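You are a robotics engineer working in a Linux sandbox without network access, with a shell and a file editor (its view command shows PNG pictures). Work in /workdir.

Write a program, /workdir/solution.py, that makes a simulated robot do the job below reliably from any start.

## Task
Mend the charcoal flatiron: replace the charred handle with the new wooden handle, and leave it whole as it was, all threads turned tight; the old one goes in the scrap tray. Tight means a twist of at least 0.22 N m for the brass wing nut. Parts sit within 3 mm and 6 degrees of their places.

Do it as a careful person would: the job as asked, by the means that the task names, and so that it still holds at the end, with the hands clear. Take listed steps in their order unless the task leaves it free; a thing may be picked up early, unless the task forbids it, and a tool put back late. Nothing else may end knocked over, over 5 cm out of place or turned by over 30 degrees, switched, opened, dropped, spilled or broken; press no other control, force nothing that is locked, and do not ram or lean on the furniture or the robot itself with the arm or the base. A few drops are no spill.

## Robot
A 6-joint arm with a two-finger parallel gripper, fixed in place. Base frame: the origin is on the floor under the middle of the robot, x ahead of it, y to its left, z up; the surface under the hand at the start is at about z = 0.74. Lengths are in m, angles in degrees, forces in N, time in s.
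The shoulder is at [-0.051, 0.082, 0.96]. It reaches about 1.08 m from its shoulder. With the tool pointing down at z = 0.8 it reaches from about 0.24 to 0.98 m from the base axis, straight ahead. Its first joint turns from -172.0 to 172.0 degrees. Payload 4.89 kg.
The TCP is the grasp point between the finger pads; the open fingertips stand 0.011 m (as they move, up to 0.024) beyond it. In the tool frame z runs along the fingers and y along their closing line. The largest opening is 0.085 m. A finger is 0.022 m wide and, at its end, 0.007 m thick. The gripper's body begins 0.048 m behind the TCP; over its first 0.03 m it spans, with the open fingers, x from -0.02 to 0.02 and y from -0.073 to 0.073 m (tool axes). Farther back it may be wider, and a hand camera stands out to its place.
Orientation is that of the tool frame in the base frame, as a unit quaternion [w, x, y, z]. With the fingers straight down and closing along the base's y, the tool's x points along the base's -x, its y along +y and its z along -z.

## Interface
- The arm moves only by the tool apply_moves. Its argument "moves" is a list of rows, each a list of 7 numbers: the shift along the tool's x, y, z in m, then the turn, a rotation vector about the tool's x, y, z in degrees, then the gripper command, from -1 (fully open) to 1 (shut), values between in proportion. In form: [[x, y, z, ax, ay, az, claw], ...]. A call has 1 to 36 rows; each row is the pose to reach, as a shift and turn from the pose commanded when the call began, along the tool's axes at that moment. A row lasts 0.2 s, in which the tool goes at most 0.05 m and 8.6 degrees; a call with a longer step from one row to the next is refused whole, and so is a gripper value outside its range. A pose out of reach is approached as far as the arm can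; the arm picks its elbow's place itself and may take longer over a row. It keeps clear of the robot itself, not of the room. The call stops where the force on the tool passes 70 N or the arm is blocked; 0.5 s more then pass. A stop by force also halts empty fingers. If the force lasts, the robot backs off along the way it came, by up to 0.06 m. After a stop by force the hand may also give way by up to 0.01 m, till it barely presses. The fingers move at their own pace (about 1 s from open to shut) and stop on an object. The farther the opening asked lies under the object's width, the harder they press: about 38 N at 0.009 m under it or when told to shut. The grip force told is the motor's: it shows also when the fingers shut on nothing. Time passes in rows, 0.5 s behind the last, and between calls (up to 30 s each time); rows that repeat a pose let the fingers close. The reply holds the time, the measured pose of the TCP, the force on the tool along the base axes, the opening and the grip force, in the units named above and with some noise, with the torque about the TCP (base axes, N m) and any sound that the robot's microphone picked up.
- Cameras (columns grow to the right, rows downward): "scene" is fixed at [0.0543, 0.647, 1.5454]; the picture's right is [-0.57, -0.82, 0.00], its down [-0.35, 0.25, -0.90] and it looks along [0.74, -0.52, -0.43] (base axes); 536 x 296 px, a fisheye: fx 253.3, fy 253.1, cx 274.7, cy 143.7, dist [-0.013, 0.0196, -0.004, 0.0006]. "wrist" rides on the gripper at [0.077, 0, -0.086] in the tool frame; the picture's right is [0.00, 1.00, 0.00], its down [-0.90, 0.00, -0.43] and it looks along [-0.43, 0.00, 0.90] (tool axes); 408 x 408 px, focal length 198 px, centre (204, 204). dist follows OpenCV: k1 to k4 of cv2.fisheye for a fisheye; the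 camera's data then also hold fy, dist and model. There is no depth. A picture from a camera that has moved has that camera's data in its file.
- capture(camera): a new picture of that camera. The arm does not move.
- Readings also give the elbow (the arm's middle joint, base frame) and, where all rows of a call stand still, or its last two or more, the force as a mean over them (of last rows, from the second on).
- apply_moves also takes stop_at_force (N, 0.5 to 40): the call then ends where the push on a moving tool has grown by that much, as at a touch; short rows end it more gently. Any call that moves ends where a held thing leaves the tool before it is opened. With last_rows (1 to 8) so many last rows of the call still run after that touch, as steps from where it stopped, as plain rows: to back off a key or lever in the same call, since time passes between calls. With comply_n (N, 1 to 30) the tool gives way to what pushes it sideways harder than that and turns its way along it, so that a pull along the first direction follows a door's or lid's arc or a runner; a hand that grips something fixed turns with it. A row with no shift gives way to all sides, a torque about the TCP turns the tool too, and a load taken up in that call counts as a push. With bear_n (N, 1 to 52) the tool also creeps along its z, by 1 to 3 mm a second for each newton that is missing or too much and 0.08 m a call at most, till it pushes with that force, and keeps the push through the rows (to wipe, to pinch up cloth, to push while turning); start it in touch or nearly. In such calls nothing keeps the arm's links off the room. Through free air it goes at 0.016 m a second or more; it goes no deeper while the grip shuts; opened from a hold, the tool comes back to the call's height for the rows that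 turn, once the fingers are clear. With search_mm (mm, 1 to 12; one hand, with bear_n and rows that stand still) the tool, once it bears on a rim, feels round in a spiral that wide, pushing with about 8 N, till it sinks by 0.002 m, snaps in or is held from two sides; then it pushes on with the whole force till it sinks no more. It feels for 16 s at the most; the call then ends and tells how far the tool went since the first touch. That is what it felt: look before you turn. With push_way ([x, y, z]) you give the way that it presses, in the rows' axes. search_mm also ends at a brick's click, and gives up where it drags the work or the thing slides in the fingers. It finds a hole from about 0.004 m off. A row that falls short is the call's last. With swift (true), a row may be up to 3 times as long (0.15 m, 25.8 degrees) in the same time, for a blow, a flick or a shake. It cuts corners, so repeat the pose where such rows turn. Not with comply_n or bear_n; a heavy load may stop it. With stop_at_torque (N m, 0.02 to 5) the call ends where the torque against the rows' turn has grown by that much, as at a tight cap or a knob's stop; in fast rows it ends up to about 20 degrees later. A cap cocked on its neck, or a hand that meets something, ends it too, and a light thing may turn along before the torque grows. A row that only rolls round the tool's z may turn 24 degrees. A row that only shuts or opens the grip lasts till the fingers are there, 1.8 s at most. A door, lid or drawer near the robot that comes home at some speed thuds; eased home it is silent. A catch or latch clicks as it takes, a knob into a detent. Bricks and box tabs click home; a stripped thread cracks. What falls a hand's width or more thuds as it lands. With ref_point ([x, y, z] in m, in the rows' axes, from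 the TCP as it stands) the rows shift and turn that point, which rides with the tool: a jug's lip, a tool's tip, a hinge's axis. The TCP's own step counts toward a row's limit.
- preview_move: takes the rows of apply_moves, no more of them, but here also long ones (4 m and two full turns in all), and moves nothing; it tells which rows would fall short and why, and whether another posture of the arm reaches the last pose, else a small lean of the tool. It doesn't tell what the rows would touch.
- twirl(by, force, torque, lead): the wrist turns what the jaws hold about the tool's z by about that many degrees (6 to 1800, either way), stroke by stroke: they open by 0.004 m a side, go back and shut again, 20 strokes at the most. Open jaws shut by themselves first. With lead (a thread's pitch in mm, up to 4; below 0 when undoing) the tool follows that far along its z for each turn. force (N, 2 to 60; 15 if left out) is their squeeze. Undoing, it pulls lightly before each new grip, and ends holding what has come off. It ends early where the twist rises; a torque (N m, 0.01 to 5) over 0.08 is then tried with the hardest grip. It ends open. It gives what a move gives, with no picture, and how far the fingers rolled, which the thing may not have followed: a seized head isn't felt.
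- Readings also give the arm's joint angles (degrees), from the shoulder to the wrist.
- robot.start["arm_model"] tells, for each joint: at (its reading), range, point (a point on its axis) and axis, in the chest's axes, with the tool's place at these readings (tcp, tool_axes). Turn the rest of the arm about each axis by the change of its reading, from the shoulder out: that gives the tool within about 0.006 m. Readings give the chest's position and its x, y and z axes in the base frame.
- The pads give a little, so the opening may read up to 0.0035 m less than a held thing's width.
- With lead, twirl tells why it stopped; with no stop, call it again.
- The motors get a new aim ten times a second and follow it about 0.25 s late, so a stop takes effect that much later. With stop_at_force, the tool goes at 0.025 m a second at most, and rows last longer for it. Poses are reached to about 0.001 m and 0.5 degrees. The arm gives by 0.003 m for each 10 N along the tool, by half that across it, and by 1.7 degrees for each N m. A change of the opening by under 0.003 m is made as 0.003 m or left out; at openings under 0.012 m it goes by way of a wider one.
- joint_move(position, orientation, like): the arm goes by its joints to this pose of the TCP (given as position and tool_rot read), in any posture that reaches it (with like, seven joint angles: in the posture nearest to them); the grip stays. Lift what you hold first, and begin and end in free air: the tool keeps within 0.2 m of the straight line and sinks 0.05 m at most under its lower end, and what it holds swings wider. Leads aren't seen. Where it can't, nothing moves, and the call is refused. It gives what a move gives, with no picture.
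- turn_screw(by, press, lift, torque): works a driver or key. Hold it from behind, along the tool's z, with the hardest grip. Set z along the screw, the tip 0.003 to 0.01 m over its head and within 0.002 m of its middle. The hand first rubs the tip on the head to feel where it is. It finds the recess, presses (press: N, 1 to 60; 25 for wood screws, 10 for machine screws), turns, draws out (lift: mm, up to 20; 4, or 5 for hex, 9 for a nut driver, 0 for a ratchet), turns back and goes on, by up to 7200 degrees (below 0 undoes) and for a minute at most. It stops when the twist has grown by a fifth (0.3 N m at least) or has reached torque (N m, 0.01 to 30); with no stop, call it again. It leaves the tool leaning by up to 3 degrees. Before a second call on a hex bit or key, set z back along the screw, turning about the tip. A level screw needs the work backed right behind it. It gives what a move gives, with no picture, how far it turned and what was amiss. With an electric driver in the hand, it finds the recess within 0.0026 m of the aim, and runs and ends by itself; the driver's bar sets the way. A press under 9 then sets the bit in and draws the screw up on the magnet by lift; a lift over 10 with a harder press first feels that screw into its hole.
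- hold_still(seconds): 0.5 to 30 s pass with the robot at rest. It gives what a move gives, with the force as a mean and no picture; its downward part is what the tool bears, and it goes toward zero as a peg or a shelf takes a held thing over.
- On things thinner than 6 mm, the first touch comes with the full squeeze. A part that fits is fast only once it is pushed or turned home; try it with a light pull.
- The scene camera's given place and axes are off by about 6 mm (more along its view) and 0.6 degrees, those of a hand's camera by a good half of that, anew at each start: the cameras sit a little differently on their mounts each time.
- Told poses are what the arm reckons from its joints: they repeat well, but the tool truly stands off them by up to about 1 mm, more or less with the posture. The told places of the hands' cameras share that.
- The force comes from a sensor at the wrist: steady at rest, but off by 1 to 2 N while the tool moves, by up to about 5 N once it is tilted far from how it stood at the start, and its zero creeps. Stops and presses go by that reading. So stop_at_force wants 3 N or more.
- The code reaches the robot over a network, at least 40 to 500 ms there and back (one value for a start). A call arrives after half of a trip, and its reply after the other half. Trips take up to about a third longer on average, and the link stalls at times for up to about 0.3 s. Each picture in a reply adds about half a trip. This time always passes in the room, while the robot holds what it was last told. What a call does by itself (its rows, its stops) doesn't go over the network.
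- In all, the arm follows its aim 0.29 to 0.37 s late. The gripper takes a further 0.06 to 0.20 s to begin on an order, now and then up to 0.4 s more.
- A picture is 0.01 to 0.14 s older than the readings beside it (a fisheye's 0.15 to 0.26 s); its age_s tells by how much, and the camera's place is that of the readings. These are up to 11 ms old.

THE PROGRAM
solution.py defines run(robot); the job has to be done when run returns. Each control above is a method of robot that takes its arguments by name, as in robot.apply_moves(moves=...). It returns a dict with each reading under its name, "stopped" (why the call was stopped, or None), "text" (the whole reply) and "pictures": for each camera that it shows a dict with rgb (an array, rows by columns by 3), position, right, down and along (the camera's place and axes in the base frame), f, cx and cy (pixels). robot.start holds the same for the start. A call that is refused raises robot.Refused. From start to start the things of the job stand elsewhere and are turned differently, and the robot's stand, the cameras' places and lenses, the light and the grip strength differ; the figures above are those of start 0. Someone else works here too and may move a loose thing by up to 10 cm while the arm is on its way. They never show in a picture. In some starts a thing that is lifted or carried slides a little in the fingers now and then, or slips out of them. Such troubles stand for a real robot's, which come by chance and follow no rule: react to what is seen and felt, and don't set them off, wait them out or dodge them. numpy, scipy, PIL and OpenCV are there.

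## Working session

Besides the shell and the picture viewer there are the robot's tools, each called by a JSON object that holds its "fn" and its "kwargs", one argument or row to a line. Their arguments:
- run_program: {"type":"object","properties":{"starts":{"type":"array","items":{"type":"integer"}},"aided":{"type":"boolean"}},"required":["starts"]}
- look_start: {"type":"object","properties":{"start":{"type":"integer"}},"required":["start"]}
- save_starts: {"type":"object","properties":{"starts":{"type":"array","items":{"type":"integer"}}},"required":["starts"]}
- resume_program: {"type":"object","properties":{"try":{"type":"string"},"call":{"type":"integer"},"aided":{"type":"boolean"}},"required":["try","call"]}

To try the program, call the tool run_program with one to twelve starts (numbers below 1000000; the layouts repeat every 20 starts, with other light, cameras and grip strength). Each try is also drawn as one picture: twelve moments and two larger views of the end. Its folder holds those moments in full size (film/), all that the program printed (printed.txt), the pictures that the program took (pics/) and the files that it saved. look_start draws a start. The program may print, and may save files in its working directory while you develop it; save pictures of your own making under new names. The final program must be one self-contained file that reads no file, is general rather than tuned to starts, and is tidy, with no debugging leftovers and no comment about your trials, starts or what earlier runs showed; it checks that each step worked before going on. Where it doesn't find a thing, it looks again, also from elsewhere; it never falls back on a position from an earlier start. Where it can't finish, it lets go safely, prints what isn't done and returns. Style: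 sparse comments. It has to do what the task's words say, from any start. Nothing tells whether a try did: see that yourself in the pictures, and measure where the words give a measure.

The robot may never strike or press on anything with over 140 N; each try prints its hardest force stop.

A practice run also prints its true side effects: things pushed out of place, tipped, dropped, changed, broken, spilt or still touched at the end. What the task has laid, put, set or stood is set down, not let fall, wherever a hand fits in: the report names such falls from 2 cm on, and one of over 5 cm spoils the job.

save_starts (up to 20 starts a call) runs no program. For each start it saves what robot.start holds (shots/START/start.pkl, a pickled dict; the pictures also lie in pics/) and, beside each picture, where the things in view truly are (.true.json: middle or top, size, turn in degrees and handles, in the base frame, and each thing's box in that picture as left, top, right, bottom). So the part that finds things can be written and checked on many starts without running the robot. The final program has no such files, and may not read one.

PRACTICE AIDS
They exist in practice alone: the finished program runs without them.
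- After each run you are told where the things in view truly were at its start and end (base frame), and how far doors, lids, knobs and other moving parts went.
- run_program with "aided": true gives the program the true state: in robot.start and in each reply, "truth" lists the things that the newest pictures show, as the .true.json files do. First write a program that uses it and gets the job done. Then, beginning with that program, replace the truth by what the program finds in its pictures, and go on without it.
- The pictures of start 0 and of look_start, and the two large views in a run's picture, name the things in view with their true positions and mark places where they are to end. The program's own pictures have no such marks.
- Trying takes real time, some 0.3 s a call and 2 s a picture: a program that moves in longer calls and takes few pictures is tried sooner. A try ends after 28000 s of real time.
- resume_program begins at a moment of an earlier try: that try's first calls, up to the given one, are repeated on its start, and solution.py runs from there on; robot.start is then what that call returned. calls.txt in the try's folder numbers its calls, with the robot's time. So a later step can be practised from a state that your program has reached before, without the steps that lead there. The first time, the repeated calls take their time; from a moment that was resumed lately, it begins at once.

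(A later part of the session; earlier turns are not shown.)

```bash
cd /workdir && ls && cat build.sh && cat src/a_vision.py
```

```text
aided_old.py
build.sh
cal0.py
colours.py
core.py
ds.py
dv.py
lg.sh
lib0.py
lib1.py
lid0.py
mont.py
my
perview.py
pics
runs
shape_fit.py
shape_lid.py
shapes.py
shots
solution.py
src
start0
studs.py
t1.py
t2.py
t3.py
t_cal.py
t_hue.py
t_post.py
t_spot.py
told.py
vis.py
vis0.py
#!/bin/bash
# usage: build.sh final | dev [extra.py]
cd /workdir
cat src/a_vision.py src/b_arm.py src/c_job.py > core.py
if [ "$1" = final ]; then cp core.py solution.py; else
python3 - "$2" <<'P'
import sys
d=open('src/d_dev.py').read()
if sys.argv[1]: d=d.replace('#EXTRA',open(sys.argv[1]).read())
open('solution.py','w').write(open('core.py').read()+d)
P
fi
python3 -c "import ast;ast.parse(open('solution.py').read())"; wc -l core.py
"""Replaces the flatiron's charred handle with the new one, guided by the wrist camera and by touch."""
import itertools

import cv2
import numpy as np
from scipy.spatial.transform import Rotation

MM = 0.001
UP = np.array([0.0, 0.0, 1.0])


class Mishap(Exception):
    """A step went wrong and has to be begun again."""


# ---------------------------------------------------------------- geometry

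def rotation(x, y, z):
    return cv2.Rodrigues(np.radians(np.array([x, y, z], float)))[0]


def rotation_vector(R):
    return np.degrees(Rotation.from_matrix(R).as_rotvec())


def bearing(v):
    return np.degrees(np.arctan2(v[1], v[0]))


def wrap(angle, period=360):
    return (angle + period / 2) % period - period / 2


def at_height(p, z):
    return np.array([p[0], p[1], z])


def apart(p, q):
    return np.hypot(p[0] - q[0], p[1] - q[1])


def ramp(x, zero, one):
    return np.clip((x - zero) / (one - zero), 0, 1)


class Pose:
    def __init__(self, R=np.eye(3), p=(0, 0, 0)):
        self.R, self.p = R, np.array(p, float)

    def __matmul__(self, other):
        return Pose(self.R @ other.R, self.world(other.p))

    def inverse(self):
        return Pose(self.R.T, -self.p @ self.R)

    def world(self, points):
        return np.asarray(points) @ self.R.T + self.p

    def local(self, points):
        return (np.asarray(points) - self.p) @ self.R

    def raised(self, height):
        return Pose(self.R, self.p + height * UP)

    def backed(self, distance):
        return Pose(self.R, self.world([0, 0, -distance]))

    @property
    def yaw(self):
        return bearing(self.R[:, 0])

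    @property
    def tilt(self):
        return np.degrees(np.arccos(np.clip(self.R[2, 2], -1, 1)))


def level(yaw, p=(0, 0, 0)):
    return Pose(rotation(0, 0, yaw), p)


def tool_down(yaw, p=(0, 0, 0), lean=0):
    """The camera looks toward `yaw`; a positive lean raises it."""
    return Pose(rotation(0, 0, yaw) @ rotation(0, 180 + lean, 0), p)


# ---------------------------------------------------------------- the things (sizes in mm)

def box(x0, x1, y, z0, z1):
    return prism([(x0, y), (x1, y)], z0, z1)


def prism(half_outline, z0, z1):
    return np.array([[x, side * y, z] for x, y in half_outline for side in (-1, 1) for z in (z0, z1)], float)


def mirrored(points, x_signs=(-1, 1)):
    return np.vstack([np.array(points, float) * [x, y, 1] for x in x_signs for y in (-1, 1)])


def disc(radius, z):
    a = np.arange(16) * np.pi / 8
    return np.column_stack([radius * np.cos(a), radius * np.sin(a), np.full(16, z)])


def colours(rgb):
    r, g, b = np.moveaxis(rgb, -1, 0)
    return (r - g) / (r + g + 4), (g - b) / (g + b + 4), (r + g + b) / 3


def teal(red, yellow, light):
    return ramp(red, -0.08, -0.14) * ramp(abs(yellow), 0.11, 0.07)


def brass(red, yellow, light):
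    return ramp(yellow, 0.24, 0.36)


def lit_brass(red, yellow, light):
    return ramp(yellow, 0.24, 0.36) * ramp(red, 0.02, 0.07)


def wood(red, yellow, light):
    return ramp(red, 0.06, 0.10) * ramp(yellow, 0.37, 0.29)


def steel(red, yellow, light):
    return ramp(abs(red) + abs(yellow), 0.10, 0.05) * ramp(light, 65, 95)


def charcoal(red, yellow, light):
    return ramp(abs(red) + abs(yellow), 0.17, 0.10) * ramp(light, 95, 75)


class Shape:
    """Convex parts, a test of their colour, and the RGB direction in which their outline stands out."""

    def __init__(self, name, parts, colour=None, hue=(0, 0, 0)):
        self.name, self.colour, self.hue = name, colour, np.float32(hue)
        self.parts = [part * MM for part in parts]


class Body(Pose):
    def __init__(self, shape, pose):
        super().__init__(pose.R, pose.p)
        self.shape, self.support = shape, 0.0

    def corners(self):
        return self.world(np.vstack(self.shape.parts))

    def distance(self, points):
        q = self.local(points)
        return np.min([np.linalg.norm(q - np.clip(q, part.min(0), part.max(0)), axis=-1)
                       for part in self.shape.parts], 0)


# The iron's origin lies midway between the tops of its posts, x toward the nose; other things' lie at their foot.
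IRON = Shape('flatiron', [prism([(-87.6, 29.7), (-83.5, 45.5), (-54, 51.3), (-14, 52.4), (26, 48.4), (62, 38),
                                 (95, 20.8), (120.1, 1.5)], -45.2, -43.6), box(-92.5, -88, 23.5, -48, -45)],
             lit_brass, (0.5, 0.5, -1))
IRON_BULK = Shape('flatiron', [box(-95, 60, 54, -120, -40), box(60, 95, 38, -120, -40), box(95, 122, 21, -120, -20),
                               box(-86, 86, 15, -40, 36)])
HANDLE_PARTS = [mirrored([(x, y, z) for x, y in ((81.1, 7), (79.7, 9.7), (77, 11)) for z in (0.2, 15.3)]),
                mirrored([(43, 10, 0), (41.6, 14.05, 4.5), (43, 14.05, 14.2), (43, 13.2, 17.7), (43.7, 10.5, 20.6),
                          (48.2, 11, 15.3), (48.9, 11, 0.2)])]
OLD = Shape('charred handle', HANDLE_PARTS, charcoal, (0, -1, 0))
NEW = Shape('new handle', HANDLE_PARTS, wood, (1, -1.3, 0.5))
WING = [(6, 2, 2.7), (14.6, 2, 6.7), (17.7, 2, 13), (17.2, 2, 15.5), (13.4, 2, 17.7), (6, 2, 8.4)]
NUT = Shape('wing nut', [np.vstack([disc(8, 0), disc(6.35, 10.1)]), mirrored(WING, [1]), mirrored(WING, [-1])],
            brass, (0.2, 0.2, -1))
TRAY = Shape('scrap tray', [box(-60, 60, 110, 20, 24)], steel)
BOARD = Shape('work board', [box(-318.1, 318.1, 128.3, 0, 0)], teal, (-1, 0.3, 0.7))

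TABLE_GUESS = 0.74
BOARD_THICKNESS, POST_HEIGHT, LID_DROP, TRAY_FLOOR = 0.012, 0.120, 0.0436, 0.004
STUDS, STUD_HEIGHT = (-0.068, 0.068), 0.023
HANDLE_END, HANDLE_TOP, HANDLE_HALF_LENGTH = 0.016, 0.0208, 0.081
HANDLE_CORE = np.array([0, 0, HANDLE_TOP / 2])
PITCH, THREAD_TURNS = 0.001, 6


# ---------------------------------------------------------------- vision

def hull_order(px):
    return cv2.convexHull(px.astype(np.float32), returnPoints=False)[:, 0]


def edge_normals(polygon):
    edge = np.roll(polygon, -1, 0) - polygon
    length = np.linalg.norm(edge, axis=1) + 1e-9
    return edge[:, ::-1] * [1, -1] / length[:, None], length


def outside(px, polygon):
    normals, _ = edge_normals(polygon)
    return (px @ normals.T - np.sum(normals * polygon, 1)).max(1)


class View:
    """A wrist picture, white-balanced on the board. `eye` is the camera's pose in the tool frame."""

    def __init__(self, picture, tool, opening, eye):
        self.tool, self.eye = tool, eye
        self.f, self.centre = picture['f'], np.array([picture['cx'], picture['cy']]) - 0.5
        self.rgb = picture['rgb'].astype(np.float32)
        board = self.rgb[teal(*colours(cv2.blur(self.rgb, (5, 5)))) > 0.9]
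        if len(board) > 1000:
            self.rgb *= np.float32([66, 100, 102.5]) / np.median(board, 0)
        gap = [0, opening / MM / 2, 0]
        finger = [box(-11, 11, 4, -12, 25) + gap + [0, 4, 0], box(-18, 18, 20, -48, -8) + gap + [0, 20, 0]]
        hand = [part * [1, side, 1] for part in finger for side in (-1, 1)] + [box(-20, 20, 110, -70, -48)]
        self.screens = self.polygons(Body(Shape('hand', hand), tool))

    def project(self, points):
        q = (self.tool @ self.eye).local(points)
        return self.centre + self.f * q[:, :2] / np.maximum(q[:, 2:], 0.005)

    def cast(self, px, z):
        camera = self.tool @ self.eye
        rays = np.column_stack([(px - self.centre) / self.f, np.ones(len(px))]) @ camera.R.T
        return camera.p + rays * (z - camera.p[2]) / np.minimum(rays[:, 2:], -0.05)

    def polygons(self, body):
        return [px[hull_order(px)] for px in (self.project(body.world(part)) for part in body.shape.parts)]

    def likeness(self, colour, hidden_by=()):
        image = colour(*colours(cv2.GaussianBlur(self.rgb, (0, 0), 0.8))).astype(np.float32)
        for polygon in self.screens + [polygon for body in hidden_by for polygon in self.polygons(body)]:
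            cv2.fillConvexPoly(image, np.int32(np.clip(polygon, -9999, 9999)), 0)
        return image

    def spots(self, shape, near, span, least, hidden_by=()):
        """Rough level poses within `span` of `near` where the shape's footprint has its colour, best first."""
        size = max(np.linalg.norm(part[:, :2], axis=1).max() for part in shape.parts)
        cell, heights = min(size / 14, 0.003), shape.parts[0][:, 2]
        steps = np.arange(-span - size, span + size, cell)
        x, y = np.meshgrid(steps, steps)
        plane = near + np.stack([x, y, 0 * x + (2 * heights.max() + heights.min()) / 3], -1)
        px = self.project(plane.reshape(-1, 3)).astype(np.float32).reshape(*x.shape, 2)
        plan = cv2.remap(self.likeness(shape.colour, hidden_by), px[..., 0], px[..., 1], cv2.INTER_LINEAR)
        half, score, yaws = int(size / cell) + 6, np.zeros_like(plan), np.zeros_like(plan)
        for yaw in range(0, 360 if shape is IRON else 180, 5):
            footprint = np.zeros((2 * half + 1, 2 * half + 1), np.float32)
            for part in shape.parts:
                px = level(yaw).world(part)[:, :2] / cell + half
                cv2.fillConvexPoly(footprint, np.int32(16 * px[hull_order(px)]), 1, shift=4)
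            rim = cv2.dilate(footprint, np.ones((11, 11))) - cv2.dilate(footprint, np.ones((3, 3)))
            match = cv2.filter2D(plan, -1, footprint / footprint.sum() - rim / rim.sum())
            yaws[match > score] = yaw
            score = np.maximum(score, match)
        score[np.hypot(x, y) > span] = 0
        for _ in range(4):
            i = np.unravel_index(score.argmax(), score.shape)
            if score[i] > least:
                yield Body(shape, level(yaws[i], at_height(plane[i], near[2])))
            score[np.hypot(x - x[i], y - y[i]) < size] = 0

    def outline(self, body, screens):
        """Points on the body's visible outline, in its own frame, with their outward normals in the picture."""
        polygons, points, normals = self.polygons(body), [], []
        for k, part in enumerate(body.shape.parts):
            corners = part[hull_order(self.project(body.world(part)))]
            normal, length = edge_normals(polygons[k])
            run = np.r_[0, np.cumsum(length)]
            s = np.linspace(0, run[-1], int(np.clip(run[-1] / 2, 12, 400)))[1:-1]
            j = np.searchsorted(run, s) - 1
            t = ((s - run[j]) / length[j])[:, None]
            on_edge = corners[j] * (1 - t) + np.roll(corners, -1, 0)[j] * t
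            px = self.project(body.world(on_edge))
            seen = np.all((px > 4) & (px < np.array(self.rgb.shape[1::-1]) - 5), 1)
            for other in polygons[:k] + polygons[k + 1:]:
                seen &= outside(px, other) > -0.3
            for screen in screens:
                seen &= outside(px, screen) > 2
            points.append(on_edge[seen])
            normals.append(normal[j][seen])
        return np.vstack(points), np.vstack(normals)

    def edges(self, px, normals, hue, reach):
        """Where the hue falls most steeply along each normal, and how steeply."""
        s = np.arange(-reach - 1, reach + 1.1, 0.5)
        profile, image = 0, self.rgb @ hue
        for side in (-1, 0, 1):
            at = np.float32((px + side * normals[:, ::-1] * [1, -1])[:, None] + s[:, None] * normals[:, None])
            profile += cv2.remap(image, at[..., 0], at[..., 1], cv2.INTER_LINEAR, None, cv2.BORDER_REPLICATE) / 3
        fall, s = profile[:, :-4] + profile[:, 1:-3] - profile[:, 3:-1] - profile[:, 4:], s[2:-2]
        i = np.clip(np.argmax(fall * (1 - 0.3 * (s / reach) ** 2), 1), 1, len(s) - 2)
        a, b, c = (fall[np.arange(len(px)), i + k] for k in (-1, 0, 1))
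        offset = s[i] + 0.5 * np.clip(0.5 * (a - c) / np.minimum(a - 2 * b + c, -1e-3), -1, 1)
        return px + offset[:, None] * normals, b


def fit(views, bodies, slack, reaches=(7, 4, 2.5, 2)):
    """Moves bodies till their outlines lie on the pictures' edges; `support` is the share that then does.

    `bodies` run from front to back. `slack` holds, for those that may move (the camera may be one), the
    likely error along and about their own axes, in mm and degrees.
    """
    start = {body: Pose(body.R, body.p) for body in slack}
    x = np.zeros(6 * len(slack))

    def misfit(x, marks):
        for body, d in zip(slack, x.reshape(-1, 6)):
            d = d * slack[body]
            body.R, body.p = start[body].R @ rotation(*d[3:]), start[body].world(d[:3] * MM)
        return np.concatenate([[]] + [np.sum((view.project(body.world(points)) - found) * normals, 1)
                                      for view, body, points, normals, found in marks])

    for reach in reaches:
        marks, expected = [], dict.fromkeys(slack, 5)
        for view in views:
            screens = list(view.screens)
            for body in bodies:
                points, normals = view.outline(body, screens) if body in slack else ([], [])
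                if len(points):
                    found, strength = view.edges(view.project(body.world(points)), normals, body.shape.hue, reach)
                    clear = strength > 14
                    marks.append((view, body, points[clear], normals[clear], found[clear]))
                    expected[body] += len(points)
                screens += view.polygons(body)
        for _ in range(4):
            r = misfit(x, marks)
            J = np.column_stack([(misfit(x + 0.01 * e, marks) - r) / 0.01 for e in np.eye(len(x))])
            weighted = J.T / (1 + (5 * r / reach) ** 2)
            x -= np.linalg.solve(weighted @ J + np.eye(len(x)), weighted @ r + x)
        misfit(x, marks)
    for body in slack:
        body.support = np.sum(abs(misfit(x, [mark for mark in marks if mark[1] is body])) < 0.7) / expected[body]


def best_fit(views, shape, guesses, slack, hidden_by=(), reaches=(7, 4, 2.5, 2)):
    bodies = [Body(shape, guess) for guess in guesses]
    for body in bodies:
        fit(views, [*hidden_by, body], {body: slack}, reaches)
    return max(bodies, key=lambda body: body.support, default=Body(shape, Pose()))
```

```bash
cd /workdir && cat src/b_arm.py && cat src/d_dev.py
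```

```text
# ---------------------------------------------------------------- the arm

SHUT, PINCH, WIDE, FULL = 0.0, 0.026, 0.047, 0.085
FINGERTIP = 0.024
ROLL_LIMIT = 168


def jaw(width):
    return float(np.clip(1 - 2 * width / FULL, -1, 1))


def roll_steps(start, end):
    return np.linspace(start, end, int(abs(end - start) / 23) + 2)[1:]


class Arm:
    """Keeps track of the commanded pose (`aim`), which the rows of each call start from."""

    def __init__(self, robot):
        self.robot, self.reading = robot, robot.start
        self.aim, self.width, self.zero = self.tool, FULL, np.zeros(3)
        self.shoulder = np.add(robot.start['chest position'], robot.start['arm_model']['point'][0])
        self.cruise = TABLE_GUESS + 0.3
        picture = robot.start['pictures']['wrist']
        axes = Rotation.from_matrix(np.column_stack([picture[key] for key in ('right', 'down', 'along')]))
        self.eye = self.tool.inverse() @ Pose(axes.as_matrix(), picture['position'])

    @property
    def tool(self):
        w, x, y, z = self.reading['tool_rot']
        return Pose(Rotation.from_quat([x, y, z, w]).as_matrix(), self.reading['position'])

    @property
    def force(self):
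        return self.reading.get('mean force', self.reading['contact_force']) - self.zero

    @property
    def wrist(self):
        return self.reading['joint angles'][-1]

    @property
    def gripping(self):
        return self.reading['grip_force'] > 10 and self.reading['opening'] > 0.008

    def tare(self):
        self.zero = self.zero + self.force

    def posture(self, pose):
        """The forearm's end and the last joint's angle at this pose of the tool."""
        z = pose.R[:, 2]
        wrist = pose.p - 0.242 * z - self.shoulder
        swing = bearing(wrist) - np.degrees(np.arcsin(0.1333 / max(np.hypot(*wrist[:2]), 0.14)))
        across = level(swing).R[:, 1]
        link = np.cross(z, across) / np.linalg.norm(np.cross(z, across))
        angle = np.degrees(np.arctan2(z @ np.cross(pose.R[:, 0], link), -link @ pose.R[:, 0]))
        return self.shoulder + wrist - 0.0997 * link - 0.1333 * across, angle

    def reaches(self, pose):
        end, angle = self.posture(pose)
        return np.linalg.norm(end - self.shoulder) < 0.803 and abs(angle) < ROLL_LIMIT + 3

    def run(self, rows, **options):
        """Returns why the call was stopped, if it was."""
        self.reading = self.robot.apply_moves(moves=[[*map(float, row[:6]), jaw(row[6])] for row in rows], **options)
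        *last, self.width = rows[-1]
        shift, stopped = np.array(last[:3], float), self.reading['stopped']
        if not stopped:
            self.aim = self.aim @ Pose(rotation(*last[3:]), shift)
        elif "row's line" in self.reading['text'] and shift @ shift > MM ** 2:
            self.aim = self.aim @ Pose(p=shift * (shift @ self.aim.local(self.tool.p)) / (shift @ shift))
        else:
            self.aim = self.tool
        if stopped and not options:
            raise Mishap(stopped)
        return stopped

    def move(self, pose, width=None, step=0.04, settle=0, **options):
        change = self.aim.inverse() @ pose
        way = np.r_[change.p, rotation_vector(change.R)]
        distance = np.linalg.norm(change.p)
        n = int(max(distance / step, np.linalg.norm(way[3:]) / 8)) + 1
        if n + settle > 36:
            halfway = self.aim @ Pose(rotation(*way[3:] / 2), way[:3] / 2)
            return self.move(halfway, width, step, **options) or self.move(pose, width, step, settle, **options)
        width = self.width if width is None else width
        stopped = self.run([[*way * min(k / n, 1), width] for k in range(1, n + settle + 1)], **options)
        if not stopped and distance > 0.03:
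            error = self.aim.inverse() @ self.tool
            if np.linalg.norm(error.p) > 0.006:
                self.aim = self.tool
                raise Mishap('the arm fell short')
            self.aim = self.aim @ Pose(rotation(*rotation_vector(error.R) / 4), error.p / 4)
        return stopped

    def roll(self, angle, settle=0):
        angles = [*roll_steps(0, angle)] + [angle] * settle
        self.run([[0, 0, 0, 0, 0, a, self.width] for a in angles])

    def jaws(self, width):
        self.run([[0, 0, 0, 0, 0, 0, width]] * 3)

    def rise(self, height):
        if self.aim.p[2] < height - 0.003:
            self.move(Pose(self.aim.R, at_height(self.aim.p, height)))

    def travel(self, pose, width=None, height=0):
        """Up to a safe height, across, and down to the pose."""
        above = Pose(pose.R, at_height(pose.p, max(height, self.cruise, pose.p[2])))
        change = self.aim.inverse() @ pose
        if np.linalg.norm(change.p) < 0.02 and np.linalg.norm(rotation_vector(change.R)) < 15:
            return self.move(pose, width)
        self.rise(max(height, self.cruise))
        if self.aim.p[2] > above.p[2] + 0.1:
            self.move(Pose(self.aim.R, at_height(self.aim.p, above.p[2])))
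        roll = self.posture(above)[1] - self.wrist
        while abs(roll) > 50:
            self.roll(np.clip(roll, -175, 175))
            roll -= np.clip(roll, -175, 175)
        self.move(above, width)
        if above.p[2] > pose.p[2] + MM:
            self.move(pose)

    def bear(self, force, limit):
        """Steps down till the tool bears this force, or up if it is a pull; False if it doesn't within the limit."""
        for _ in range(round(limit / (1.5 * MM))):
            if self.force[2] / force > 1:
                break
            self.move(self.aim.raised(-np.sign(force) * 1.5 * MM), settle=3)
        return self.force[2] / force > 1

    def touch(self, depth, force=2.5, step=1.5 * MM):
        """Lowers the tool by at most `depth`, till it bears on something."""
        goal, held = self.aim.raised(-depth), self.gripping
        while self.aim.p[2] > goal.p[2] + MM:
            self.move(goal, step=step, settle=2, stop_at_force=force + 1.5)
            if held and not self.gripping:
                raise Mishap('the held thing slipped out')
            if self.bear(force, 4.5 * MM):
                return True
        return False

    def look(self):
        self.reading = self.robot.hold_still(seconds=0.5)
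        picture = self.robot.capture(camera='wrist')['pictures']['wrist']
        return View(picture, self.tool, self.reading['opening'], self.eye)

    def look_from(self, yaw, p, width=FULL):
        """Looks from as near to this place as the arm reaches."""
        pose = tool_down(yaw, p)
        for _ in range(60):
            if abs(self.posture(pose)[1]) > ROLL_LIMIT:
                pose = pose @ level(-15 * np.sign(self.posture(pose)[1]))
            elif not self.reaches(pose):
                pose.p[:2] += 0.02 * (self.shoulder - pose.p)[:2]
        self.travel(pose, width)
        return self.look()


# ================================================================ development wrapper
import pickle, sys, time, traceback
_log = open('log.txt', 'w'); _shots = []; _truth = [None]
def log(*a): print(*a, file=_log, flush=True)
def _who():
    f = sys._getframe(2); names = []
    while f:
        if isinstance(f.f_locals.get('self'), (Job, Arm)) and f.f_code.co_name not in ('run', 'attempt', 'wrapped'): names.append(f.f_code.co_name)
        f = f.f_back
    return '.'.join(reversed(names))
def _fmt(b):
    if b is None: return 'None'
    s = f"{b.shape.name} p{np.round(b.p*1000,1)} y{b.yaw:.1f} t{b.tilt:.1f} s{b.support:.2f}"
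    c = b.world(np.mean([np.vstack(b.shape.parts).min(0), np.vstack(b.shape.parts).max(0)], 0))
    T = [t for t in (_truth[0] or []) if b.shape.name.split()[0] in t['name'] and 'centre' in t]
    if T and b.support:
        t = min(T, key=lambda t: np.linalg.norm(c - t['centre'])); s += f"  TRUE d{np.round((c-t['centre'])*1000,1)} y{t['yaw']} t{t['tilt']}"
    return s
class _Robot:
    def __init__(s, robot):
        s.r, s.Refused, s.start, s.n = robot, robot.Refused, dict(robot.start), 0
        if 'arm_model' not in s.start:
            s.start = dict(robot.hold_still(seconds=0.5)); s.start['arm_model'] = {'point': [[0.06, 0, 0]]}
            s.start['pictures'] = robot.capture(camera='wrist')['pictures']
        s.last = s.start
    def __getattr__(s, name):
        def call(**kw):
            r = getattr(s.r, name)(**kw); s.n += 1
            if name == 'capture':
                _truth[0] = r.get('truth'); _shots.append(dict(s.last, pictures=r['pictures'], truth=r.get('truth'), tag=_who()))
                log(f'#{s.n} SHOT {len(_shots)-1} {_who()}')
            else:
                s.last = r
                extra = [l.replace("the force on the tool changed by as much as was asked; the commanded pose now lies on the row's line, as far along as the tool got", 'force')[:200] for l in r['text'].split('\n') if l.split(':')[0] not in ('t','position','tool_rot','contact_force','moment','opening','grip_force','joint angles','elbow','chest position','chest axes','mean force',"joints allow a turn about the tool's z of")]
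                if name != 'hold_still':
                    w, x, y, z = r['tool_rot']; P = Pose(Rotation.from_quat([x, y, z, w]).as_matrix(), r['position'])
                    log(f"#{s.n} t{r['t']:.0f} {_who()} p{np.round(P.p*1000,1)} y{wrap(P.yaw+180):.1f} l{180-P.tilt:.1f} j{r['joint angles'][6]:.0f} F{np.round(np.array(r.get('mean force', r['contact_force'])),1)} M{r['moment'][2]} o{r['opening']*1000:.1f} g{r['grip_force']:.0f}", *extra)
            return r
        return call
_best_fit = best_fit
def best_fit(views, shape, guesses, *a, **k):
    b = _best_fit(views, shape, guesses, *a, **k); log('      fit', _fmt(b)); return b
def _wrap(name):
    f = getattr(Job, name)
    def wrapped(self, *a, **k):
        try: return f(self, *a, **k)
        except Mishap as e: log('!!!! MISHAP', name, e); raise
        finally:
            if name in ('calibrate', 'track_iron', 'survey') and self.iron: log('      iron', _fmt(self.iron), '| tray', _fmt(self.tray))
            if name == 'calibrate': log('      eye', self.arm.eye.R.tolist(), self.arm.eye.p.tolist()); _eyes.append((self.arm.eye.R, self.arm.eye.p, self.iron.R, self.iron.p.copy()))
            if name == 'look_at_held': log('      held', np.round(self.held.p*1000,1), np.round(rotation_vector(self.held.R),1))
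    setattr(Job, name, wrapped)
_eyes = []
for _n in ('calibrate', 'track_iron', 'survey', 'look_at_held', 'remove_nut', 'fit_nut', 'scrap_old_handle', 'fit_new_handle', 'find_iron'): _wrap(_n)
def main(job): job.run()
#EXTRA
def run(robot):
    r = _Robot(robot)
    try: main(Job(r))
    except Exception: traceback.print_exc(file=sys.stdout)
    finally:
        print('t', r.last['t']); pickle.dump(dict(shots=_shots, eyes=_eyes), open('shots.pkl', 'wb'))
```

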